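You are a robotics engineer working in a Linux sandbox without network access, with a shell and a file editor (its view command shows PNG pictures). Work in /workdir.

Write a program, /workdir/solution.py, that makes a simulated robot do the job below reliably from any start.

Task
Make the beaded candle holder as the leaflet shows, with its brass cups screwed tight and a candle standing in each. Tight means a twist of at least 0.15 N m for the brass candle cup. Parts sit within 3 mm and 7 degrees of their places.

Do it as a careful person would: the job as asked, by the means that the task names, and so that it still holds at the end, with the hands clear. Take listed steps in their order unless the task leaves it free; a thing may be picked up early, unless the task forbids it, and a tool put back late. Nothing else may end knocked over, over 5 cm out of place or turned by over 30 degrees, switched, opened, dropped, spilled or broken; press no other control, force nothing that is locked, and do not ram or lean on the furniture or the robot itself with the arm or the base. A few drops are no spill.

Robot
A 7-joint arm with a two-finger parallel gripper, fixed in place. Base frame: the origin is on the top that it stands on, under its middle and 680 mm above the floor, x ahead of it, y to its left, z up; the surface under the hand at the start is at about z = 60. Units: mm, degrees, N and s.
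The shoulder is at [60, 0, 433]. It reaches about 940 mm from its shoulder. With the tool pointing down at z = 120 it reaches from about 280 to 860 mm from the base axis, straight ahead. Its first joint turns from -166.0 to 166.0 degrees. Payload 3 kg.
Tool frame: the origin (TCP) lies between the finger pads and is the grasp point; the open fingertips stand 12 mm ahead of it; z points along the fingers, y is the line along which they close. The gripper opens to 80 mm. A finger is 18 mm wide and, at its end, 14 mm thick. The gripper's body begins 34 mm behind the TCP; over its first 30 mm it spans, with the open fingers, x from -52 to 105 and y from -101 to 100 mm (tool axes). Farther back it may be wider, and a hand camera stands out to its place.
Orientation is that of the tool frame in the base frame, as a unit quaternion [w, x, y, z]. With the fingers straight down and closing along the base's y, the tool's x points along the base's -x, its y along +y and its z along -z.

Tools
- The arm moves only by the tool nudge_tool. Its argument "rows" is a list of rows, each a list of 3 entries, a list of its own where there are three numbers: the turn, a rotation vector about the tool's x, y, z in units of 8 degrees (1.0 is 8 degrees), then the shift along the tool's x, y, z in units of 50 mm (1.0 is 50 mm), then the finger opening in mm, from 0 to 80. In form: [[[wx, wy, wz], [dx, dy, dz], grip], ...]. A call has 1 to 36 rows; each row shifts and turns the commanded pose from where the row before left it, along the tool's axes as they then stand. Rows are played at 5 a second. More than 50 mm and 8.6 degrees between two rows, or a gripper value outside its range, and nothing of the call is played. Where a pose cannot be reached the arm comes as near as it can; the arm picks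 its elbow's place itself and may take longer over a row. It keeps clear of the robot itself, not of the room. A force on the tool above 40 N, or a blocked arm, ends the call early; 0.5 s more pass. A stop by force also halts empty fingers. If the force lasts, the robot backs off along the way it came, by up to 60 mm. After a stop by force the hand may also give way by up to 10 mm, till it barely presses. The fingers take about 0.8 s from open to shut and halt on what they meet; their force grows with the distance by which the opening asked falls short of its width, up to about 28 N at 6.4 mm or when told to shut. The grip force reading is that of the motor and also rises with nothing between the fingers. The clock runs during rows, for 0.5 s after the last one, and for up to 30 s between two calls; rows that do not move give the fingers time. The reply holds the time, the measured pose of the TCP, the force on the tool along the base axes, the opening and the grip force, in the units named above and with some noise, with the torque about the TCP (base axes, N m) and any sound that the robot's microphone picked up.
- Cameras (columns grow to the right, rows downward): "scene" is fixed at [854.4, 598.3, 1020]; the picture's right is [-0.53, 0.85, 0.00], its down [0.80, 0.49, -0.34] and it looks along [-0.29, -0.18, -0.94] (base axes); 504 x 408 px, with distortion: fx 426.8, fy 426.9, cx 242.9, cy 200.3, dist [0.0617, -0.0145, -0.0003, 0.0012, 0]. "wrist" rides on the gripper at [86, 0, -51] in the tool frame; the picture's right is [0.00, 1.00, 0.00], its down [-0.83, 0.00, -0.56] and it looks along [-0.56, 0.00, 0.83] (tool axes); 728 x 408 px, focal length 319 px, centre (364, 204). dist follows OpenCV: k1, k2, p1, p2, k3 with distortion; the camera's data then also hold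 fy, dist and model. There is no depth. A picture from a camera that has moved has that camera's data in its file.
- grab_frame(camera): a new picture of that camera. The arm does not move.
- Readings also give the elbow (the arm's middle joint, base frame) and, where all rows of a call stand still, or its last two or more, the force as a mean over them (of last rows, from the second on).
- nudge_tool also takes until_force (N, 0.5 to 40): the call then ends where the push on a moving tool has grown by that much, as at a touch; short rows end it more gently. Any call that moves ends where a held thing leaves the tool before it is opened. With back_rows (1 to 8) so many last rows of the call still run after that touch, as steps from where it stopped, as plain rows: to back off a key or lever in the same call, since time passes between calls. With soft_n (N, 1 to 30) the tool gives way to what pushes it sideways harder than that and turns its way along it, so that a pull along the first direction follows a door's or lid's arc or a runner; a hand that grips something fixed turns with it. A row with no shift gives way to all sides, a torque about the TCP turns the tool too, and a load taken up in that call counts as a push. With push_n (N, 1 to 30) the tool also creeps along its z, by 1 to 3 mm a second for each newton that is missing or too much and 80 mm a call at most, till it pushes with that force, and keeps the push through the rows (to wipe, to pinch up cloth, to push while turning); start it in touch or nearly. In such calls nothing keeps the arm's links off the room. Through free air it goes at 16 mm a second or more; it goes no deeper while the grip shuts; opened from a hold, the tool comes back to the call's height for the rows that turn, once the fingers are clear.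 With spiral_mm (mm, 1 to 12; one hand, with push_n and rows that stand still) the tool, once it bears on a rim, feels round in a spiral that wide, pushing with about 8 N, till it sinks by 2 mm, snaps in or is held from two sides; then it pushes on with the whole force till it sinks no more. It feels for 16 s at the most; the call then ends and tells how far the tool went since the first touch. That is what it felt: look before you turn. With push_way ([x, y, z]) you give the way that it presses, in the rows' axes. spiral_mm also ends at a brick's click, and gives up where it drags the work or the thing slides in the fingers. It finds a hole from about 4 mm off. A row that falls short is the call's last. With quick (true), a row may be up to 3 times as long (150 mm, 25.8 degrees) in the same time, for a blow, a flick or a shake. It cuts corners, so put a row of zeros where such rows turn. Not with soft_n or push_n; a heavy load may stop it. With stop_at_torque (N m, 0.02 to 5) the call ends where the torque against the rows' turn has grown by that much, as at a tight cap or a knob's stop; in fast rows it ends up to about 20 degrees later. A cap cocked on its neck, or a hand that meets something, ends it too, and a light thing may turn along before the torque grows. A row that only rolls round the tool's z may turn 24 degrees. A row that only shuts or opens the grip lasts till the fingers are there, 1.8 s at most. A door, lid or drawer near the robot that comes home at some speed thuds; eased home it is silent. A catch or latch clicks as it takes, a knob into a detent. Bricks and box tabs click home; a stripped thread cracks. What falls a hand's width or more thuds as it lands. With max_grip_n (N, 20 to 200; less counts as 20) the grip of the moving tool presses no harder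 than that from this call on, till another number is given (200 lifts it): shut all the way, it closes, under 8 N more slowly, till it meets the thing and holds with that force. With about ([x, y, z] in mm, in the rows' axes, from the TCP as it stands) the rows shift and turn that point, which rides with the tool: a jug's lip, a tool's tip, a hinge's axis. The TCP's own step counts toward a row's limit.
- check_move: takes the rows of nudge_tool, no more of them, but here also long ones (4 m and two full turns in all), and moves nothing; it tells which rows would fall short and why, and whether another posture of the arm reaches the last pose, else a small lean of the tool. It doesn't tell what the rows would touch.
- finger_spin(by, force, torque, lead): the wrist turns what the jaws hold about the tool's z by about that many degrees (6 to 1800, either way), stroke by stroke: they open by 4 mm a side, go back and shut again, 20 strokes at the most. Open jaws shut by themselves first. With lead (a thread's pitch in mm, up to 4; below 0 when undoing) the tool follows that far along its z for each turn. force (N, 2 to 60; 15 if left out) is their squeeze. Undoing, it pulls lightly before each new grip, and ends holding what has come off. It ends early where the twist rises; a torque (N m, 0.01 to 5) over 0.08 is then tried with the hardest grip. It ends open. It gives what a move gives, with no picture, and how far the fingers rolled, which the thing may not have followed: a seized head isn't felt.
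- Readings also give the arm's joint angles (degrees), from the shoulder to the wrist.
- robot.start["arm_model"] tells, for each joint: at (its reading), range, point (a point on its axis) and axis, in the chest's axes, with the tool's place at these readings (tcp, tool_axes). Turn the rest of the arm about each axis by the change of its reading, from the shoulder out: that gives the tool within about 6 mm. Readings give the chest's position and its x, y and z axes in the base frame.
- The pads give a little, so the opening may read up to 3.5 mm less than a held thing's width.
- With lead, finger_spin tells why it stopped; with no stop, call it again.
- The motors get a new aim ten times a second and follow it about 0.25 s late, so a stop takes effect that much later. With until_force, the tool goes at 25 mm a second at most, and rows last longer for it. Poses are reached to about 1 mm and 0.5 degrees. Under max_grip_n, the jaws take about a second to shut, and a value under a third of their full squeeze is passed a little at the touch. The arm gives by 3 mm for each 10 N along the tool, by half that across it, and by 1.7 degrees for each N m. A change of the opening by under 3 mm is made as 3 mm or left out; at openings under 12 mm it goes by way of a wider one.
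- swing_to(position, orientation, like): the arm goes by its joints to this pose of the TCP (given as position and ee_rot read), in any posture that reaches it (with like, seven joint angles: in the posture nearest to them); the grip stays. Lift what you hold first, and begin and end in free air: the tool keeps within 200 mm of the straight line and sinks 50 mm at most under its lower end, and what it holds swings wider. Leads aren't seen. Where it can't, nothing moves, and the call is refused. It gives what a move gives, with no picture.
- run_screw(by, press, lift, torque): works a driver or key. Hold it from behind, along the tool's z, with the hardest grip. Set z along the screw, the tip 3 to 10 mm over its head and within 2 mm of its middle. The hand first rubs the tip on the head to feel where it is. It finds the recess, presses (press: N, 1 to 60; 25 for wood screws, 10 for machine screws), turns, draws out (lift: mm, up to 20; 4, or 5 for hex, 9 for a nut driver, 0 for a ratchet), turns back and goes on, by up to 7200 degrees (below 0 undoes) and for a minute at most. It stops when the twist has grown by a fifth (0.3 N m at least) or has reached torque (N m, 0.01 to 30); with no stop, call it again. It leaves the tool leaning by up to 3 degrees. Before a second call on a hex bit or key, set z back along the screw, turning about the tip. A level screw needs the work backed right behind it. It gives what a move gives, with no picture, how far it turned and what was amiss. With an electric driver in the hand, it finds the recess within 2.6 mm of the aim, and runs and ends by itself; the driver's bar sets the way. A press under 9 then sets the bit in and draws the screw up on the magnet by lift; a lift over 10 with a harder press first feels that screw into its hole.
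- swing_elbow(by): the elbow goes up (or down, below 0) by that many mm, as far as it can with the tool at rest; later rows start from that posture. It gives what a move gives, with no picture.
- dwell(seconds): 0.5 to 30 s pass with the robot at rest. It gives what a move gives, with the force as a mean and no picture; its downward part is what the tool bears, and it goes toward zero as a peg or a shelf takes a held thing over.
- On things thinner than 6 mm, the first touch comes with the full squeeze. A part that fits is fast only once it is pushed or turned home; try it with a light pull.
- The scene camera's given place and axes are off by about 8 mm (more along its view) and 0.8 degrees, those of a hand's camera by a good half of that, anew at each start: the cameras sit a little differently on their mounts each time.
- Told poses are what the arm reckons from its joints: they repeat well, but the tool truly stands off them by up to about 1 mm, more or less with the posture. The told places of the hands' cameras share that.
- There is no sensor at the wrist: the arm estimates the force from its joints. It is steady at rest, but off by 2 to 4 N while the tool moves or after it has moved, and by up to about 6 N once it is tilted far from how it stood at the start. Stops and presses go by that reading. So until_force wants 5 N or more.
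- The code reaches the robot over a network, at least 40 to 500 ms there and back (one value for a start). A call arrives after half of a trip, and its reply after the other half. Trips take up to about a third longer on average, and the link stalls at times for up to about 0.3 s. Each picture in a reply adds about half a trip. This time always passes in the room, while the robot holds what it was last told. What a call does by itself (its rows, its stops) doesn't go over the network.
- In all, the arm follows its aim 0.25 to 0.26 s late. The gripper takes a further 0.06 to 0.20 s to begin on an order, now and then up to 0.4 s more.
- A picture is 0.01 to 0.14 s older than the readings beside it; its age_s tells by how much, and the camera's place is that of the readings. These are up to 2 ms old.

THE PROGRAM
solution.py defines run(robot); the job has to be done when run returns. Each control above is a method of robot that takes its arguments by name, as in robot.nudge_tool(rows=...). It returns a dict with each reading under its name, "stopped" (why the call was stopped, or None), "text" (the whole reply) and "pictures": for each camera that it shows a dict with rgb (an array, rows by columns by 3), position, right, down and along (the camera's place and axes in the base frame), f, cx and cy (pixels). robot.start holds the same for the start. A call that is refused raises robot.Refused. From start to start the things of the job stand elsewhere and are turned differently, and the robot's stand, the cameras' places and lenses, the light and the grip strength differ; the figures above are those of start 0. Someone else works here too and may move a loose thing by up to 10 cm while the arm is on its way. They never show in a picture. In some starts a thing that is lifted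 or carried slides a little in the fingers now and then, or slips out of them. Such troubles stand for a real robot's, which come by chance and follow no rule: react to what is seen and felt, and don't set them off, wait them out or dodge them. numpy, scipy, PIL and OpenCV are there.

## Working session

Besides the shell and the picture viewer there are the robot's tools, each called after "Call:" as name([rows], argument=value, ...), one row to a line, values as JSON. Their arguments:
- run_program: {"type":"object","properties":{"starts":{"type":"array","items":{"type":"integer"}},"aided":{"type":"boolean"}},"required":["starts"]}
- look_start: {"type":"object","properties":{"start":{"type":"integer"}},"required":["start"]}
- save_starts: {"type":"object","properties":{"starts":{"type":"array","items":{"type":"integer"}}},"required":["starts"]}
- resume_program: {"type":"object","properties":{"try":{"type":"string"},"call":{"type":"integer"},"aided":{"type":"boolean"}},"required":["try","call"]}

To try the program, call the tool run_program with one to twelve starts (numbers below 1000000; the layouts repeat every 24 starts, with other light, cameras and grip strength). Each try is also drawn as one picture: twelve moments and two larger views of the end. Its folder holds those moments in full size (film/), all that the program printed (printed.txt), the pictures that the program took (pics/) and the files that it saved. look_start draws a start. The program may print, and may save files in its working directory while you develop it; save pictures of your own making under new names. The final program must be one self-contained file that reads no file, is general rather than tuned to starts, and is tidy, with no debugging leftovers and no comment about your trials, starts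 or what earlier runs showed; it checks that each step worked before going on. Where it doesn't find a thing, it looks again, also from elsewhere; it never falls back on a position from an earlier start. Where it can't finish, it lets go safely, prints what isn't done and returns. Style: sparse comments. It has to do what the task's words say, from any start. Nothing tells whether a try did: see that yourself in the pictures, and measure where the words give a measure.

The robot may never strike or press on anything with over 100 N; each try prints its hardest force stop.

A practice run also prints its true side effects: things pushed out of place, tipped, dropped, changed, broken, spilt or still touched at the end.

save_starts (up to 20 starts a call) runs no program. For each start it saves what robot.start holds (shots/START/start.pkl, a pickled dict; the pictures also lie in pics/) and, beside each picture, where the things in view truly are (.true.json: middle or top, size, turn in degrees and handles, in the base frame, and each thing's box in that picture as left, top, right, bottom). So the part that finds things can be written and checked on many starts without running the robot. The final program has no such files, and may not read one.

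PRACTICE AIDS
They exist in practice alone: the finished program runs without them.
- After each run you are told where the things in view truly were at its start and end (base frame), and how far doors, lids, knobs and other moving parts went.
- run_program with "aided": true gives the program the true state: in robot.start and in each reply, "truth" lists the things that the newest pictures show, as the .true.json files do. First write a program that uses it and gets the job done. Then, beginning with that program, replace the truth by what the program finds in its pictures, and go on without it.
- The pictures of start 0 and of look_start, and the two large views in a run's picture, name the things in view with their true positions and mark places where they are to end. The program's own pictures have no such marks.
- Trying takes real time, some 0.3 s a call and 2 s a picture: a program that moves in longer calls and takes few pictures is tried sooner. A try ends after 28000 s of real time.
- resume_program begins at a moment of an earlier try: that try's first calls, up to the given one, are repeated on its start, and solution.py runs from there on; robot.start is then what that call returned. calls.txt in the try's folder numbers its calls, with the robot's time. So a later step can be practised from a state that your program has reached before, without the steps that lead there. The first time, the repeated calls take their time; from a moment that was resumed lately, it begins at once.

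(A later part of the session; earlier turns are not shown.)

```bash
cd /workdir && ls && wc -l dev/*.py && cat build.py && cat dev/f_scene.py
```

```text
build.py
crop.py
dev
dev_bak_026
dev_bak_037
dev_bak_038
mont.py
pics
rep.sh
rep2.sh
runs
shots
solution.py
start0
v
   199 dev/a_kin.py
    97 dev/b_things.py
   276 dev/c_view.py
    13 dev/col2.py
    33 dev/colours.py
   103 dev/d_find.py
    25 dev/e1.py
     5 dev/e2.py
    12 dev/e3.py
    17 dev/e4.py
    14 dev/e5.py
    14 dev/e6.py
    31 dev/e7.py
    87 dev/e_arm.py
   390 dev/f_scene.py
   436 dev/g_job.py
    15 dev/hand.py
    23 dev/kin0.py
    17 dev/layouts.py
    45 dev/lib0.py
    53 dev/lib1.py
    84 dev/meas.py
    33 dev/meas2.py
    16 dev/off.py
    11 dev/rp.py
    56 dev/shapefit.py
    59 dev/shapefit2.py
     6 dev/sub.py
    17 dev/t1.py
    43 dev/t10.py
    15 dev/t11.py
    20 dev/t12.py
    24 dev/t13.py
    19 dev/t14.py
    18 dev/t15.py
     9 dev/t2.py
    26 dev/t3.py
    11 dev/t4.py
    20 dev/t5.py
    60 dev/t6.py
    27 dev/t7.py
    17 dev/t8.py
    41 dev/t9.py
    32 dev/t_reach.py
    34 dev/x_drop.py
    36 dev/z_debug.py
  2639 total
import sys,re
final='final' in sys.argv
mods=['a_kin','b_things','c_view','d_find','e_arm','f_scene','g_job']+([] if final else ['z_debug','x_drop'])
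s=''.join(open(f'/workdir/dev/{m}.py').read() for m in mods)
if final: s=''.join(l for l in s.splitlines(True) if not l.rstrip().endswith('#D')).replace('[:LAST_STEP]','')
for a in sys.argv[1:]:
    if '=' in a: s+='\n'+a+'\n'
compile(s,'solution.py','exec'); open('/workdir/solution.py','w').write(s); print(len(s.splitlines()),'lines')


# ---------------------------------------------------------------- what is on the table

class Scene:
    def __init__(self, views, spot):
        """Finds the table's height, the boards with their parts, the base and the leaflet."""
        chart = Chart(views, spot, 700)
        levels = {z: [chart.match(board_probes(zip(kit, PEGS)), z) for kit in KITS] for z in range(-60, 141, 20)}
        self.table = max(levels, key=lambda z: sum(score for score, _, _ in levels[z]))
        found = levels[self.table] + [chart.match(probes, self.table) for probes in (BASE_PROBES, LEAFLET_PROBES)]
        log("coarse", self.table, [round(f[0], 2) for f in found])  #D
        if min(score for score, _, _ in found) < (0.45 if len(views) < 8 else 0.33):
            raise Trouble("the kit is not all in sight")
        *self.boards, self.base, self.leaflet = (Body(kind, place, rot) for kind, (_, place, rot) in
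                                                 zip((BOARD, BOARD, BASE, LEAFLET), found))
        self.parts = [Body(kind, board.at((x, y, 8)), board.rot, 16 * (kind is CANDLE))
                      for kit, board in zip(KITS, self.boards) for kind, (x, y) in zip(kit, PEGS)]
        self.missing, self.stacks, self.rods = [], [[], [], []], []
        self.clutter, self.shunned = np.zeros((0, 3)), []
        self.calibrate(views, self.groups(), (14, 10, 6, 4, 3))
        twins = [Body(BASE, self.base.place, self.base.rot @ turn(2, angle)) for angle in (0, 180)]
        for twin in twins:
            fit(views, [resting([twin])], self.parts, (6, 3, 2))
        self.base = max(twins, key=lambda twin: agreement(views, twin, self.parts)[0])
        self.rods = [Body(ROD, self.base.at(top), sunk=24 - top[2]) for top in ROD_TOPS]

    def holder(self):
        return [self.base] + self.rods + [part for stack in self.stacks for part in stack]

    def bodies(self):
        return self.holder() + self.boards + self.parts

    def groups(self):
        """The things that move as one."""
        return [self.holder()] + [[board] + self.load_of(board) for board in self.boards]

    def calibrate(self, views, groups, reaches):
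        """Fits the groups together with the camera's mount and the table's height; gives the change of that."""
        for view in views:
            view.slack = np.zeros(3)
            view.refresh()
        raised = fit(views, [resting(group) for group in groups], self.bodies(), reaches, calibrate=True)
        self.table += raised
        self.leaflet.place[2] = self.table
        fit(views, [resting([self.leaflet])], [], (14, 10, 6, 3))
        return raised

    def refine(self, views):
        """With pictures from all sides: first the groups, till they come to rest, then each part by itself."""
        for _ in range(5):
            if abs(self.calibrate(views, self.groups(), (16, 12, 8, 5, 3))) < 1:
                break
        self.calibrate(views, [self.holder()] + [[body] for body in self.boards + self.parts], (4, 3, 2, 2))

    def map_clutter(self, views):
        """Whatever is neither bare table nor a known thing is taken to be 40 mm high."""
        chart = Chart(views, self.base.place, 520)
        points, bare = chart.grid + self.table * UP, np.zeros(chart.grid.shape[:2], np.uint8)
        for view in views:
            known, pixels = view.mask_of(self.bodies() + [self.leaflet], 15), view.project(points)
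            plain = TABLE(view.lens.balance(view.colours(pixels))) > 0.3
            bare |= ~masked(view.blind, pixels) & (plain | masked(known, pixels))
        bare = cv2.morphologyEx(bare, cv2.MORPH_CLOSE, np.ones((5, 5)))
        self.clutter = points[::3, ::3][bare[::3, ::3] == 0] + 40 * UP

    def load_of(self, board):
        return [part for part in self.parts
                if (abs(in_frame(part, board.place, board.rot).middle[:2]) < (66, 136)).all()]

    def ground(self, point):
        """The height of what a loose part would rest on."""
        return max([self.table] + [self.table + flat.kind.height for flat in self.boards + [self.base]
                                   if level_distance(flat.skin(), point).min() < 10])

    def follow(self, views, group):
        """Fits things that move as one, if they still show close to where they were; tells whether they do."""
        rest, best, found = [body for body in self.bodies() if body not in group], 0.35, None
        for give, reaches in ((2, (4, 2, 2)), (20, (12, 7, 4, 2)), (20, (28, 18, 10, 5, 2))):
            trial = [body.copy() for body in group]
            fit(views, [resting(trial, give)], rest + trial, reaches)
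            sure = all_show(views, trial, rest + trial)
            if sure is None and give == 2:
                return None
            if (sure or 0) > best:
                best, found = sure + 0.1, trial
            if best > 0.8:
                break
        log("    follow", group[0].kind.name, "%.2f" % (best - 0.1), found and found[0].place - group[0].place) if best < 0.65 or level_distance(found[0].place, group[0].place) > 4 else 0  #D
        for body, fitted in zip(group, found or []):
            body.place, body.rot = fitted.place, fitted.rot
        return found is not None

    def update(self, views, kind, rod):
        """Checks all that the pictures show, and looks for what has moved, first on the rod that is in work."""
        for group in self.groups():
            flat = group[0]
            if self.follow(views, group) is False:
                parts = [in_frame(part, flat.place, flat.rot) for part in group[1:]]
                probes = BASE_PROBES if flat is self.base else board_probes((p.kind, p.place[:2]) for p in parts)
                score, place, rot = Chart(views, flat.place, 300).match(probes, self.table)
                log("   rematch", flat.kind.name, "%.2f" % score, place - flat.place, wrap(heading(rot[:, 0]) - heading(flat.rot[:, 0])))  #D
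                if score > 0.4:
                    flat.place, flat.rot = place, rot if rot[:, 0] @ flat.rot[:, 0] > 0 else rot @ turn(2, 180)
                    for body, local in zip(group[1:], parts):
                        body.place, body.rot = flat.at(local.place), flat.rot @ local.rot
                    self.follow(views, group)
        for part in list(self.parts):
            if self.follow(views, [part]) is False:
                self.parts.remove(part)
                self.missing.append(part)
        for part in list(self.missing):
            if part.kind is kind is self.wanted(rod) and level_distance(part.place, self.rods[rod].place) < 20:
                self.stack(part.copy(), rod)
                if self.top(views, rod)[0] > 0.6:
                    log("   landed on its rod")  #D
                    self.missing.remove(part)
                    continue
                self.unstack(rod)
            found = self.search(views, part.kind, likely_spots(views, part.kind, self.bodies() + [self.leaflet],
                                                               part.place, self.table + 20))
            if found:
                self.missing.remove(part)
                self.parts.append(found)

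    def search(self, views, kind, spots):
        """The part that best explains the pictures at one of the spots, if any does."""
        best, found = 0.45, None
        for spot in spots:
            others = [body for body in self.bodies() if level_distance(body.place, spot) < 250]
            for rot, offset in guesses(kind):
                part = Body(kind, (0, 0, 0), rot)
                part.place = np.r_[(spot + offset - part.middle)[:2], self.ground(spot) - part.skin()[:, 2].min()]
                if kind is BALL:
                    fit(views, [Loose([part], np.diag([6, 6, 1.5]))], others, (5, 3, 2, 2))
                else:
                    turns = [*(8 * rot.T[:2])] + [20 * rot[:, 2]] * (not kind.round)
                    fit(views, [Loose([part], np.diag([15, 15, 4]), turns)], others, (14, 10, 6, 4, 2))
                sure = shows(views, part, others) * min(1, agreement(views, part, others)[1] / 50) + 0.03 * part.upright
                if not kind.round:
                    sure += 0.25 * (np.clip(bore_darkness(views, part, part.rot.T[2:])[0], 0, 0.8) - 0.4)
                if sure > best and abs(part.skin()[:, 2].min() - self.table - 15) < 19:
                    best, found = sure, part
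            if best > 0.75:
                break
        self.best = best  #D
        log("   search", kind.name, len(spots), "best %.2f" % best, found and found.middle, found and found.rot[:, 2] * 10, found and true_offset(found))  #D
        if found and kind is BALL:
            found = turned_to_hole(views, found)
            log("   hole %.2f" % bore_darkness(views, found, found.rot.T[2:])[0], found.rot[:, 2] * 10)  #D
        if found and kind not in (CUP, CANDLE) and found.rot[2, 2] < 0:
            found = found.flipped()
        if found:
            found.strayed = True
        return found

    def seat(self, kind, rod):
        """Where the foot of the next part on a rod belongs."""
        stack, top = self.stacks[rod], self.rods[rod].place
        if kind is CANDLE:
            return stack[-1].at((0, 0, 13))
        return np.r_[top[:2], self.table + 24 + sum(part.kind.height for part in stack) - (kind is CUP)]

    def wanted(self, rod):
        """The kind of part that a rod takes next."""
        return ([kind for kind, where in STEPS if where == rod] + [None])[len(self.stacks[rod])]

    def top(self, views, rod):
        """How surely the top part of a rod shows, and its pose, which may be higher than its seat."""
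        part, best = self.stacks[rod][-1], (0, None)
        others = [body for body in self.bodies() if body is not part]
        for lift in (0, 4, 10, 20):
            trial = Body(part.kind, part.place + lift * UP, part.rot, part.sunk)
            fit(views, [Loose([trial], np.diag([0.5, 0.5, 3]), [20 * UP] * (not part.kind.round))], others)
            best = max(best, (shows(views, trial, others), trial), key=first)
            if best[0] > 0.8:
                break
        return best

    def stack(self, part, rod):
        part.place, part.rot = self.seat(part.kind, rod), upending(part.rot[:, 2]) @ part.rot
        part.sunk = 20 * (part.kind is CANDLE)
        self.stacks[rod].append(part)
        self.rods[rod].sunk += part.kind.height

    def unstack(self, rod):
        self.rods[rod].sunk -= self.stacks[rod][-1].kind.height
        return self.stacks[rod].pop()

    def mouth(self, kind, rod):
        """Where that foot first meets the holder."""
        return self.stacks[rod][-1].at((0, 0, CUP.height)) if kind is CANDLE else self.rods[rod].place


class Room:
    """The obstacles as points: flat things that the fingers may come close to, and all the others."""

    def __init__(self, scene, *without):
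        self.floor = scene.table
        skins = [(body.kind.flat, body.skin()) for body in scene.bodies() + [scene.leaflet] if body not in without]
        self.flat = np.vstack([skin for flat, skin in skins if flat] + [scene.boards[1].at(RACK), scene.clutter])
        self.tall = np.vstack([skin for flat, skin in skins if not flat] + [STAND])
        self.high, self.shunned = self.tall[self.tall[:, 2] > self.floor + 30], scene.shunned

    def gap(self, joints, boxes):
        """The least gap on a way through the air."""
        place, rot = tool_pose(joints)
        return min(hand_gap(place, rot, boxes, self.flat, self.floor), hand_gap(place, rot, boxes, self.tall),
                   arm_gap(joints, self.high, self.floor + 10) / 2)

    def cost(self, place, rot, opening):
        """How tight it is for the arm to work at a pose; infinite if it can't."""
        boxes = hand_boxes(opening)
        hand = hand_gap(place, rot, boxes, self.tall)
        if hand < 1.5 or hand_gap(place, rot, boxes, self.flat, self.floor) < 1:
            return np.inf
        above = solve_joints(place + HOVER * UP, rot)
        way = None if above is None else trace(above, -HOVER * UP)
        if way is None:
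            return np.inf
        arm = min(arm_gap(joints, self.high, self.floor + 25) for joints in way[[0, -1]])
        if arm < -12:
            return np.inf
        strain = max(0, 19 - (way[:, 3] - LIMITS[3, 0]).min(), 14 - leeway(way).min())
        failures = sum(np.linalg.norm(place - p) < 90 and np.linalg.norm(to_rotvec(rot.T @ r)) < 28
                       for p, r in self.shunned)
        return (max(0, 12 - hand) ** 2 / 10 + max(0, 35 - arm) ** 2 / 60 + strain ** 2 / 20 +
                (abs(way[:, 4]).max() / 35) ** 2 + 15 * failures)

    def climb(self, joints, height, boxes):
        """The posture after a straight rise to a height, upright or else leaning from or to the robot."""
        place = tool_pose(joints)[0]
        if height < place[2] + 2:
            return joints
        out = unit((place - SHOULDER) * (1, 1, 0))
        for lean in (0, 0.5, -0.5, 1, -1, 1.5):
            way = trace(joints, (height - place[2]) * (UP + lean * out))
            if way is not None and leeway(way[-1]) > 5:
                gaps = [self.gap(posture, boxes) for posture in way[:None if lean else 1]]
                if min(gaps) > min(15, gaps[0] - 1):
                    return way[-1]
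        return None

    def route(self, start, end, boxes):
        """The lowest pair of postures, above those given, between which the arm can swing."""
        for height in np.arange(min(tool_pose(joints)[0][2] for joints in (start, end)), self.floor + 480, 15):
            tops = [self.climb(joints, height, boxes) for joints in (start, end)]
            way = None if tops[0] is None or tops[1] is None else swept(*tops)
            if way is not None and all(self.gap(joints, boxes) >= 15 for part in (way[::8], way) for joints in part):
                return tops
        return None


# ---------------------------------------------------------------- planning

HOVER = 55
ASIDE = 50
Grasp = namedtuple("Grasp", "cost place rot opening part rough", defaults=[None] * 5)


def holding_upright(yaw, axis):
    """Tool axes that look towards yaw and stand a thing upright whose axis is given in the tool's frame."""
    rot = facing(yaw, np.degrees(np.arctan2(-axis[0], -axis[2])))
    return upending(rot @ axis) @ rot


def in_frame(body, place, rot):
    return Body(body.kind, (body.place - place) @ rot, rot.T @ body.rot)


def from_frame(body, place, rot):
    return Body(body.kind, place + rot @ body.place, rot @ body.rot)


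def entry(kind):
    """How far a part has to go on or in before it can be let go."""
    return {CUP: 2, CANDLE: 20}.get(kind, 12)


def plan_setting(scene, room, held, rod):
    """Cost and tool axes of the best way to put on a part that is held as given in the tool's frame."""
    foot, options = scene.mouth(held.kind, rod) - entry(held.kind) * UP, []
    for yaw in range(0, 360, 15):
        rot = holding_upright(yaw, held.rot[:, 2])
        if (-36 if held.kind is CUP else -100) < yaw_tilt(rot)[1] < 35:
            options.append((room.cost(foot - rot @ held.place, rot, held.kind.width + 10), rot))
    return min(options, key=first, default=(np.inf, None))


def tip_depth(tilt):
    return 12 * np.cos(np.radians(tilt)) + 9 * np.sin(np.radians(abs(tilt)))


def grasps(scene, part, tilt):
    """Places and axes of the tool for taking a part across its axis, with the fingers leaning by tilt."""
    kind, axis = part.kind, part.rot[:, 2]
    level = kind.grip if part.upright else {CUP: 30, CANDLE: 58}.get(kind, kind.height / 2)
    place = part.at((0, 0, level))
    place[2] = max(place[2], scene.ground(place) + tip_depth(tilt) + 2)
    rots = (facing(side + heading(axis) * (not part.upright), tilt) for side in range(0, 360, 10))
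    return [(place, rot) for rot in rots if abs(rot[:, 1] @ axis) < 0.15]


def plan_grasp(scene, room, part, rod):
    """The best grasp. One from which the part can't be put on costs at least ASIDE."""
    kind, best = part.kind, Grasp(np.inf)
    liked, opening = -20 if kind is BALL else 0, kind.width + 14
    ends = [part] if part.upright or kind in (CUP, CANDLE) else [part, part.flipped()]
    for tilt in sorted(range(-45, 26, 5), key=lambda t: abs(t - liked)):
        lean = (abs(tilt - liked) + 2 * max(0, tilt - 10)) / 10 * (1 + (kind is CUP)) * part.upright
        options = [(lean + room.cost(*pose, opening), *pose) for pose in grasps(scene, part, tilt) if lean < best.cost]
        for (cost, place, rot), end in product(sorted(options, key=first)[:2 - part.upright], ends):
            if cost < best.cost:
                held = in_frame(end, place, rot)
                slant = abs(yaw_tilt(holding_upright(0, held.rot[:, 2]))[1])
                cost += min(plan_setting(scene, room, held, rod)[0], ASIDE) + slant / 10 * (not part.upright)
                best = min(best, Grasp(cost, place, rot, opening, end, False), key=first)
    return best if best.cost < np.inf else plan_rough_grasp(room, part)


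def plan_rough_grasp(room, part):
    """Any grasp that gets a part out of a tight spot."""
    kind, best, skin = part.kind, Grasp(np.inf), part.skin()
    for level, side in product((18, 43, 68) if kind is CANDLE else [kind.height / 2], range(0, 360, 15)):
        yaw, middle = heading(part.rot[:, 2]) + side, part.at((0, 0, level))
        along, across, _ = ((skin - middle) @ turn(2, yaw)).T
        across = across[abs(along) < 16]
        middle += turn(2, yaw)[:, 1] * (across.max() + across.min()) / 2
        skew = 12 * abs(np.sin(np.radians(2 * side))) * (kind is not BALL and not part.upright)
        for tilt, bite in product((0, -20, -40, 20), (3, 6, 10)):
            place, rot = middle + (tip_depth(tilt) - bite) * UP, facing(yaw, tilt)
            cost, opening = 2 * ASIDE + skew + 40 / bite + abs(tilt) / 10, np.ptp(across) + 9
            if cost < best.cost and opening < 60:
                cost += room.cost(place, rot, opening)
                best = min(best, Grasp(cost, place, rot, opening, part, True), key=first)
    return best


def plan_push(scene, room, part):
    """Start, shift and axes of the shut fingers for pushing a part to where it can be gripped."""
    kind, skin, best = part.kind, part.skin(), (np.inf, None, None, None)
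    low, top = skin[:, 2].min(), skin[:, 2].max()
    things = np.vstack([room.flat, room.tall])
    things = things[(things[:, 2] > low + 4) & (level_distance(things, part.middle) < 240)][:, None]
    core = part.at(np.outer(np.linspace(8, kind.height - 8, 5), UP))
    for length, bearing in product((20, 40, 70, 110, 160), heading(part.rot[:, 2]) + np.arange(0, 360, 30)):
        way = turn(2, bearing)[:, 0]
        clear = [level_distance(things, core + gone * way).min(initial=99) + 0.2 * min(gone, 40)
                 for gone in range(0, length + 1, 10)]
        if length / 5 > best[0] or min(clear) < min(clear[0], kind.radius) - 2:
            continue
        moved = Body(kind, part.place + length * way, part.rot)
        moved.place[2] += min(0, scene.ground(moved.middle) - low)
        poses = (pose for tilt in (0, -30, 20) for pose in grasps(scene, moved, tilt))
        if all(room.cost(*pose, kind.width + 10) == np.inf for pose in poses):
            continue
        for side, tilt, bite in product(range(0, 360, 45), (0, 25, -25, -45), (16, 10, 5)):
            start, rot = np.r_[part.middle[:2], top - bite + tip_depth(tilt)], facing(bearing + side, tilt)
            while hand_gap(start, rot, hand_boxes(0), skin) < 3:
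                start -= 2 * way
            cost = length / 5 + 60 / bite + abs(tilt) / 10
            for gone in np.linspace(0, length + 4, 8):
                cost += room.cost(start + gone * way, rot, 0) / 8 if cost < best[0] else 0
            best = min(best, (cost, start, (length + 4) * way, rot), key=first)
    return best[1:]


def plan_aside(scene, room, held, hand, tilts):
    """A tool pose that sets a held part down on free table, as upright as the tilts allow."""
    spots = scene.base.place + lattice((-300, 300), (-300, 300), 0, 25)
    things = np.vstack([room.flat, room.tall])
    spots = [spot for spot in spots if level_distance(things, spot).min() > 70 and
             level_distance(scene.leaflet.skin(), spot).min() > 130]
    best = np.inf, None, None
    for spot in sorted(spots, key=lambda s: level_distance(s, hand) + 2 * abs(level_distance(s, SHOULDER) - 550))[:8]:
        for tilt, yaw in product(tilts, range(0, 360, 45)):
            rot = facing(yaw, tilt)
            lean = np.degrees(np.arccos(np.clip(rot[2] @ held.rot[:, 2], -1, 1)))
            place = spot + max(1 - (held.skin() @ rot[2]).min(), tip_depth(tilt) + 2) * UP
            if lean < best[0]:
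                best = min(best, (lean + room.cost(place, rot, held.kind.width + 14), place, rot), key=first)
    return best[1:]


def stranded(scene, part):
    """Whether the arm can reach a standing part only barely, or not without brushing the leaflet."""
    place, back, leaflet = part.place + 17 * UP, heading(SHOULDER - part.place), scene.leaflet.skin()
    postures = (solve_joints(place, facing(back + side, tilt)) for side, tilt in product((0, -15, 15), (0, -25, -35)))
    return level_distance(place, SHOULDER) > 600 and not any(
        joints is not None and arm_gap(joints, leaflet) > 15 for joints in postures)
```

```bash
cd /workdir && cat dev/g_job.py
```

```text
# ---------------------------------------------------------------- the job

class Lost(Trouble):
    """Something is not where it was thought to be; `spot` is where to look."""

    def __init__(self, message, spot):
        super().__init__(message)
        self.spot = np.array(spot)


class Job:
    def __init__(self, robot):
        self.arm, self.scene, self.held = Arm(robot), None, None
        self.drawn, self.turns = [], [0, 0, 0]
        camera = robot.start["pictures"]["scene"]
        eye, along = np.array(camera["position"]), np.array(camera["along"])
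        self.spot = eye - along * eye[2] / along[2]

    def survey(self):
        arm, views = self.arm, []
        arm.slide(np.r_[arm.place[:2], max(arm.place[2], SHOULDER[2])])
        for stations in ([(-20, 540), (0, 430), (0, 620), (20, 540)], [(45, 500), (10, 330), (-10, 330), (-45, 500)],
                         [(-70, 500), (-30, 660), (30, 660), (70, 500)]):
            for side, radius in stations:
                bearing = heading(self.spot - SHOULDER) + side
                place, rot = SHOULDER + turn(2, bearing) @ (radius, 0, 0), facing(bearing + 180, -34)
                joints = solve_joints(place, rot)
                if joints is not None and arm.swing(joints):
                    views.append(arm.look())
            arm.lens.find_white(views)
            try:
                self.scene = scene = Scene(views, self.spot)
                break
            except Trouble:
                continue
        else:
            raise Trouble("the kit was not found")
        bearing = heading(scene.base.place - SHOULDER)
        for yaw, tilt in [(180, -30), (180, 0), (110, -10), (60, 0), (0, 10), (0, -25), (-70, 0)]:
            views += self.view_of(scene.base.place, 300, [(bearing + yaw, tilt)])
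        scene.refine(views)
        scene.map_clutter(views)
        log("survey", len(views), "table %.1f" % scene.table, arm.lens.mount, "shows %.2f" % min(shows(views, b, scene.bodies()) for b in scene.parts))  #D

    def view_of(self, point, distance, postures):
        """A picture of a point, in a list, from the first of the (yaw, tilt) postures that has room."""
        room, boxes, lens = Room(self.scene), self.boxes(), self.arm.lens
        for yaw, tilt in postures:
            rot = facing(yaw, tilt)
            place = point - rot @ (lens.eye + distance * lens.axes[:, 2])
            joints = solve_joints(place, rot)
            if joints is not None and room.gap(joints, boxes) > 20 and self.travel(place, rot):
                return [self.arm.look(self.held)]
        return []

    def views_round(self, point, distance, tilt):
        """Pictures of a point from up to three sides."""
        point, bearing, views = np.r_[point[:2], self.scene.table + 20], heading(point - SHOULDER), []
        for side in (180, 60, -60):
            postures = [(bearing + side + more, tilt + lean) for lean in (0, -15, 15, -30) for more in (0, 25, -25)]
            views += self.view_of(point, distance, postures) or self.view_of(point, distance + 80, postures)
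        return views

    def review(self, spot, kind, rod):
        """Looks round a spot, and from higher up and at other spots while a part is missing."""
        scene = self.scene
        for point, distance in [(spot, 330), (spot, 480)] + [(flat.place, 480) for flat in [scene.base] + scene.boards]:
            views = self.views_round(point, distance, -15)
            if views:
                scene.update(views, kind, rod)
            if not any(self.needs(part.kind) for part in scene.missing):
                return

    def needs(self, kind):
        placed = [part.kind for stack in self.scene.stacks for part in stack]
        return placed.count(kind) < [step[0] for step in STEPS].count(kind)

    def boxes(self):
        return hand_boxes(max(self.arm.width, self.arm.opening), self.held.skin() if self.held else None)

    def travel(self, place, rot):
        """Up, across and down, by way of open space if need be; tells whether there was a way."""
        arm, room, boxes = self.arm, Room(self.scene), self.boxes()
        goal, high = solve_joints(place, rot), SHOULDER + turn(2, heading(place - SHOULDER)) @ (480, 0, 0)
        if goal is None:
            return False
        if not self.cross(room, goal, boxes):
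            log("   VIA")  #D
            vias = (solve_joints(high, facing(yaw_tilt(axes)[0])) for axes in (rot, arm.rot))
            if not any(via is not None and self.cross(room, via, boxes) and self.cross(room, goal, boxes)
                       for via in vias):
                return False
        log("  travel", place, "yaw %.0f tilt %.0f" % yaw_tilt(rot), "height %.0f" % (arm.place[2] - self.scene.table), goal)  #D
        if np.linalg.norm(arm.aim[0] - place) > 1:
            self.check(arm.slide(place, step=25))
        return True

    def cross(self, room, goal, boxes):
        """Brings the arm to a posture, or to one above it; tells whether there was a way."""
        arm = self.arm
        route = room.route(arm.joints, goal, boxes)
        if route is None:
            return False
        shift = tool_pose(route[0])[0] - tool_pose(arm.joints)[0]
        if np.linalg.norm(shift) > 2:
            self.check(arm.slide(arm.aim[0] + shift, step=25))
        arrived = arm.swing(route[1])
        if arrived is not None:
            self.check(arrived)
        return bool(arrived)

    def approach(self, place, rot):
        arm = self.arm
        if level_distance(place, arm.place) < 10 and np.linalg.norm(to_rotvec(arm.rot.T @ rot)) < 30:
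            self.check(arm.slide(np.r_[arm.aim[0][:2], place[2]]) and arm.slide(place, rot))
        elif not self.travel(place, rot):
            self.scene.shunned.append((place, rot))
            raise Lost("there is no clear way", place)

    def check(self, arrived=True):
        arm = self.arm
        if self.held and arm.width < 9:
            part, self.held = from_frame(self.held, arm.place, arm.rot), None
            self.scene.missing.append(part)
            raise Lost(f"the {part.kind.name} slipped out", part.place)
        if not arrived:
            raise Lost(f"the arm fell short ({arm.stopped})", arm.place)

    def inspect(self, part):
        """Finds out from close by how a part that has strayed is lying."""
        scene = self.scene
        views = self.views_round(part.middle, 210, 10 if part.kind is BALL else -5)
        scene.parts.remove(part)
        found = scene.search(views, part.kind, [part.middle]) if views else part
        if not found:
            scene.missing.append(part)
            raise Lost(f"the {part.kind.name} is not in its place", part.middle)
        scene.parts.append(found)

    def choose(self, kind, rod):
        """A stray part if it can be had; else the farthest that is easy to take, or else the easiest."""
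        scene, plans = self.scene, []
        for part in [part for part in scene.parts if part.kind is kind and part.strayed]:
            self.inspect(part)
        parts = [part for part in scene.parts if part.kind is kind]
        for part in sorted(parts, key=lambda part: (not part.strayed, -level_distance(part.place, SHOULDER))):
            plans.append((plan_grasp(scene, Room(scene, part), part, rod), part))
            if plans[-1][0].cost < (np.inf if part.strayed else 2.5):
                break
        if not plans:
            raise Lost(f"no {kind.name} was found", scene.base.place)
        grasp, part = min(plans, key=lambda plan: plan[0].cost)
        log(" choose cost %.1f" % grasp.cost, "ROUGH" * bool(grasp.rough))  #D
        if grasp.cost == np.inf:
            self.push(part)
        part.place, part.rot = grasp.part.place, grasp.part.rot
        return grasp._replace(part=part)

    def push(self, part):
        """Pushes a part out of a spot where the fingers can't get round it."""
        arm, scene = self.arm, self.scene
        start, shift, rot = plan_push(scene, Room(scene, part), part)
        if start is None:
            raise Lost(f"the hand has no room at the {part.kind.name}", part.middle)
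        arm.grip(0)
        self.approach(start + HOVER * UP, rot)
        scene.shunned.append((start, rot))
        if arm.slide(start, step=5, until_force=10):
            arm.slide(start + shift, step=4, until_force=10)
            arm.slide(arm.aim[0] - 4 * unit(shift))
        log(" PUSH", start, shift, arm.place - start)  #D
        scene.parts.remove(part)
        scene.missing.append(part)
        raise Lost(f"the {part.kind.name} had to be pushed clear", part.middle + shift)

    def take(self, kind, rod):
        arm, scene = self.arm, self.scene
        _, place, rot, opening, part, rough = self.choose(kind, rod)
        arm.opening = opening
        self.approach(place + HOVER * UP, rot)
        arm.grip(opening)
        views, thought = [arm.look()], part.middle
        if not scene.follow(views, [part]):
            raise Lost(f"the {kind.name} is not in its place", thought)
        log(" pre", part.middle - thought, "shows %.2f" % shows(views, part, scene.bodies()), true_offset(part), "drift", LAST["drift"])  #D
        place = place + part.middle - thought
        reached = arm.slide(place + 35 * UP) and arm.slide(place, step=5, until_force=12)
        if reached:
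            arm.grip(0)
        log(" grip", arm.width, arm.place - place)  #D
        if not reached or (arm.width < 9 if rough else abs(arm.width - kind.width) > 4.5):
            arm.grip(opening)
            scene.shunned.append((place, rot))
            raise Lost(f"the {kind.name} was not caught", thought)
        boards = [board for board in scene.boards if part in scene.load_of(board) and part.upright]
        scene.parts.remove(part)
        self.held = in_frame(part, arm.place, arm.rot)
        self.held.place[1] -= self.held.middle[1]
        for board in boards:
            self.draw_nearer(board, part)
        self.check(arm.rise(40, step=10))
        for board in set(boards) & set(self.drawn):
            scene.follow([arm.look(self.held)], [board] + scene.load_of(board))
        if rough:
            self.set_aside([yaw_tilt(rot)[1]])

    def draw_nearer(self, board, handle):
        """Slides a board towards the robot, by a part on its peg, if a part on it can't be reached."""
        scene, way = self.scene, unit((board.place - handle.place) * (1, 1, 0))
        load = scene.load_of(board)
        for part in load:
            gain = way @ unit((SHOULDER - part.place) * (1, 1, 0))
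            if board not in self.drawn and abs(gain) > 0.7 and self.needs(part.kind) and stranded(scene, part):
                self.drawn.append(board)
                start = self.arm.place
                self.arm.slide(self.arm.aim[0] + 35 * np.sign(gain) * way, step=3, until_force=15)
                log(" drawn", self.arm.place - start, self.arm.stopped)  #D
                for body in [board] + load:
                    body.place = body.place + (self.arm.place - start) * (1, 1, 0)

    def set_aside(self, tilts=range(-45, 26, 5)):
        """Puts the held part down on free table, to be taken afresh."""
        arm, scene = self.arm, self.scene
        place, rot = plan_aside(scene, Room(scene), self.held, arm.place, tilts)
        if place is None:
            raise Trouble(f"there is no room to put the {self.held.kind.name} down")
        self.approach(place + 20 * UP, rot)
        arm.slide(place - UP, step=2.5, until_force=8)
        self.check()
        part, self.held = from_frame(self.held, arm.place, arm.rot), None
        arm.grip(part.kind.width + 14)
        scene.missing.append(part)
        raise Lost(f"the {part.kind.name} had to be put down", part.place)

    def aim_at(self, rod, rot):
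        """Holds the part over its rod and measures both in one picture; gives the place of the mouth."""
        arm, scene, kind = self.arm, self.scene, self.held.kind
        gap = 8 + kind.radius * np.tan(np.radians(np.clip(31 - yaw_tilt(rot)[1], 0, 60)))
        place = scene.mouth(kind, rod) + gap * UP - rot @ self.held.place
        self.approach(place, rot)
        views = [arm.look()]
        self.check()
        part, holder = from_frame(self.held, arm.place, arm.rot), [body.copy() for body in scene.holder()]
        others, (x, y, z) = holder + scene.boards + scene.parts + [part], arm.rot.T
        was = part.copy()  #D
        groups = [Loose(holder, np.diag([5, 5, 0.7]), [3 * UP]),
                  Loose([part], [2 * x, 0.7 * y, 2 * z], [4 * y, x, z] + [20 * part.rot[:, 2]] * (not kind.round))]
        fit(views, groups, others, (16, 10, 6, 3, 2))
        sure = [all_show(views, holder, others) or 0, shows(views, part, others)]  #D
        log(" aim base", holder[0].place - scene.base.place, "part", (part.middle - was.middle) @ arm.rot, to_rotvec(part.rot @ was.rot.T) @ arm.rot, "shows", np.array(sure) * 10, "w", arm.width, "drift", LAST["drift"], true_offset(part))  #D
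        if (all_show(views, holder, others) or 0) < 0.4:
            raise Lost("the base is not in its place", scene.base.place)
        for body, fitted in zip(scene.holder(), holder):
            body.place, body.rot = np.r_[fitted.place[:2], body.place[2]], fitted.rot
        self.held = in_frame(part, arm.place, arm.rot)
        return scene.mouth(kind, rod) + (holder[0].place[2] - scene.table) * UP

    def put(self, rod):
        arm, scene, kind = self.arm, self.scene, self.held.kind
        cost, rot = plan_setting(scene, Room(scene), self.held, rod)
        for ahead, aside in [(0, 0), (0, 0), (1.2, 0), (-1.2, 0), (0, 1.2), (0, -1.2), (2.4, 0), (-2.4, 0)]:
            if cost == np.inf:
                break
            mouth = self.aim_at(rod, rot)
            rot = upending(arm.rot @ self.held.rot[:, 2]) @ arm.rot
            place = mouth + turn(2, yaw_tilt(rot)[0]) @ (ahead, aside, 0) - rot @ self.held.place
            arm.settle(place + 4 * UP, rot)
            self.check()
            depth = self.free_depth(place, rot, rod)
            off = arm.place - place  #D
            arm.slide(arm.aim[0] - (depth + 4) * UP, step=2.5, until_force=10)
            self.check()
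            sunk = place[2] - arm.place[2]
            log(" put", (ahead, aside), "sunk %.1f of %.1f" % (sunk, depth), off[:2], (arm.place - place)[:2], (arm.stopped or "")[:7], "F", LAST["reply"]["contact_force"])  #D
            if sunk > 0.45 * entry(kind) or kind is CUP and self.caught():
                return
        self.set_aside()

    def caught(self):
        """Tries the held cup with a slight lift: whether its thread has taken hold and the base comes along."""
        arm, holder = self.arm, self.scene.holder()
        low, tops = arm.aim[0], []
        for lift in (0, 5):
            arm.slide(low + lift * UP, step=2.5)
            trial = [body.copy() for body in holder if level_distance(body.place, arm.place) < 30]
            fit([arm.look(self.held)], [Loose(trial, np.diag([0.5, 0.5, 4]))], trial + holder[:1], (10, 6, 3, 2))
            tops.append(trial[0].place[2])
        log(" caught?", tops[1] - tops[0])  #D
        return tops[1] - tops[0] > 2 and arm.slide(low, step=2.5)

    def free_depth(self, place, rot, rod):
        """How far the hand may follow a part down from the mouth."""
        scene, kind = self.scene, self.held.kind
        if kind in (CUP, CANDLE):
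            return entry(kind) + 5
        room, boxes = Room(scene), hand_boxes(kind.width + 10)
        depth, seat = entry(kind), (scene.mouth(kind, rod) - scene.seat(kind, rod))[2]
        while depth + 3 < seat and all(hand_gap(place - (depth + 2) * UP, rot, boxes, points) > 2
                                       for points in (room.tall, room.flat)):
            depth += 2
        return depth

    def add(self, kind, rod):
        arm, scene = self.arm, self.scene
        if not self.held:
            self.take(kind, rod)
        self.put(rod)
        part, self.held = from_frame(self.held, arm.place, arm.rot), None
        arm.grip(kind.width + 10)
        scene.stack(part, rod)
        self.turns[rod] = 0
        arm.rise(45, step=15)

    def excess(self, rod):
        """Checks that the top part of a rod is there; tells by how much it stands too high."""
        arm, scene, part = self.arm, self.scene, self.scene.stacks[rod][-1]
        sure, found = 0, None
        for close in (True, False):
            views = [arm.look()] if close else self.views_round(part.place, 330, -15)
            if views and scene.follow(views, scene.holder()):
                sure, found = scene.top(views, rod)
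                log(" seen %.2f" % sure, found and found.place - part.place, found and true_offset(found), "base yaw %.1f" % heading(scene.base.rot[:, 0]))  #D
            elif not close:
                raise Lost("the base is not in its place", scene.base.place)
            if sure > 0.45:
                part.place, part.rot = np.r_[found.place[:2], part.place[2]], found.rot
                return found.place[2] - part.place[2]
        scene.missing.append(scene.unstack(rod))
        raise Lost(f"the {part.kind.name} is not on its rod", part.place)

    def reach_round(self, rod, lift):
        """Brings the open fingers, upright, round the top part of a rod, which stands too high by lift."""
        arm, part = self.arm, self.scene.stacks[rod][-1]
        room, opening = Room(self.scene, part), part.kind.width + 14
        place, yaw = part.place + (part.kind.grip + lift) * UP, yaw_tilt(arm.rot)[0]
        cost, rot = min(((room.cost(place, facing(yaw + side), opening) + abs(side) / 90, facing(yaw + side))
                         for side in range(-180, 180, 15)), key=first)
        if cost == np.inf:
            raise Trouble(f"the hand has no room at the {part.kind.name}")
        arm.grip(opening)
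        self.approach(place + 45 * UP, rot)
        self.check(arm.slide(place, step=5, until_force=12))
        arm.settle(place)

    def tighten(self, rod):
        """Screws down the cup between the fingers; tells whether it got tight."""
        was_tight = False
        while self.turns[rod] < 2 * THREAD:
            angle, tight = self.arm.screw(int(np.clip(360 * (THREAD + 0.3 - self.turns[rod]), 150, 1100)), TWIST)
            self.turns[rod] += max(angle, 30) / 360
            if tight and (was_tight or self.turns[rod] > THREAD - 0.7):
                return True
            was_tight = tight
        return False

    def secure(self, rod):
        """Sees the top part of a rod home: a cup is screwed tight, anything else is pushed down if it sticks."""
        arm, kind = self.arm, self.scene.stacks[rod][-1].kind
        fast = kind is not CUP
        for _ in range(4):
            lift = self.excess(rod)
            if fast and lift < 2.5:
                return
            self.reach_round(rod, max(0, THREAD - self.turns[rod] if kind is CUP else lift))
            if kind is CUP:
                fast = self.tighten(rod)
            else:
                arm.grip(0)
                arm.slide(arm.aim[0] - (lift + 6) * UP, step=2.5, until_force=18)
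                arm.grip(kind.width + 10)
            arm.rise(45, step=15)
        raise Trouble(f"the {kind.name} does not go home")

    def persist(self, kind, rod):
        lost, level = None, len(self.scene.stacks[rod])
        for _ in range(10):
            try:
                if lost:
                    self.arm.rise(50, step=15)
                    if not self.held:
                        self.arm.grip(80)
                    self.review(lost.spot, kind, rod)
                if len(self.scene.stacks[rod]) == level:
                    self.add(kind, rod)
                return self.secure(rod)
            except Lost as trouble:
                lost = trouble
                print(f"{kind.name} on rod {rod + 1}: {lost}")
                log("LOST", lost)  #D
        raise lost

    def verify(self):
        """A last look round the holder."""
        scene = self.scene
        views = self.views_round(scene.base.place, 400, -20)
        if views:
            scene.follow(views, scene.holder())
        for part in (part for stack in scene.stacks for part in stack if views):
            sure = all_show(views, [part], scene.bodies())
            log(" final", part.kind.name, sure and round(sure, 2)) if sure is None or sure < 0.5 else 0  #D
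            if sure is not None and sure < 0.2:
                raise Trouble(f"a {part.kind.name} does not show in its place")

    def let_go(self):
        arm = self.arm
        with suppress(Trouble):
            if self.held:
                self.set_aside()
        if self.held:
            arm.slide(np.r_[arm.place[:2], self.scene.table], step=5, until_force=8)
        arm.grip(arm.width + 14)
        arm.rise(80, step=15)


def run(robot):
    job, steps = Job(robot), STEPS[:LAST_STEP]
    try:
        job.survey()
        while steps:
            log(steps[0][0].name, steps[0][1])  #D
            job.persist(*steps[0])
            steps = steps[1:]
        job.arm.rise(60)
        job.verify()
        print("Done: all beads are on, the cups are tight and the candles stand in them.")
    except (Trouble, robot.Refused) as trouble:
        with suppress(robot.Refused):
            job.let_go()
        print(f"Stopped: {trouble}. Not done:",
              ", ".join(f"{kind.name} on rod {rod + 1}" for kind, rod in steps) or "the last check")
    except Exception:  #D
        import traceback  #D
        log("FAILED", traceback.format_exc())  #D
        print("FAILED", traceback.format_exc()[-200:])  #D
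```

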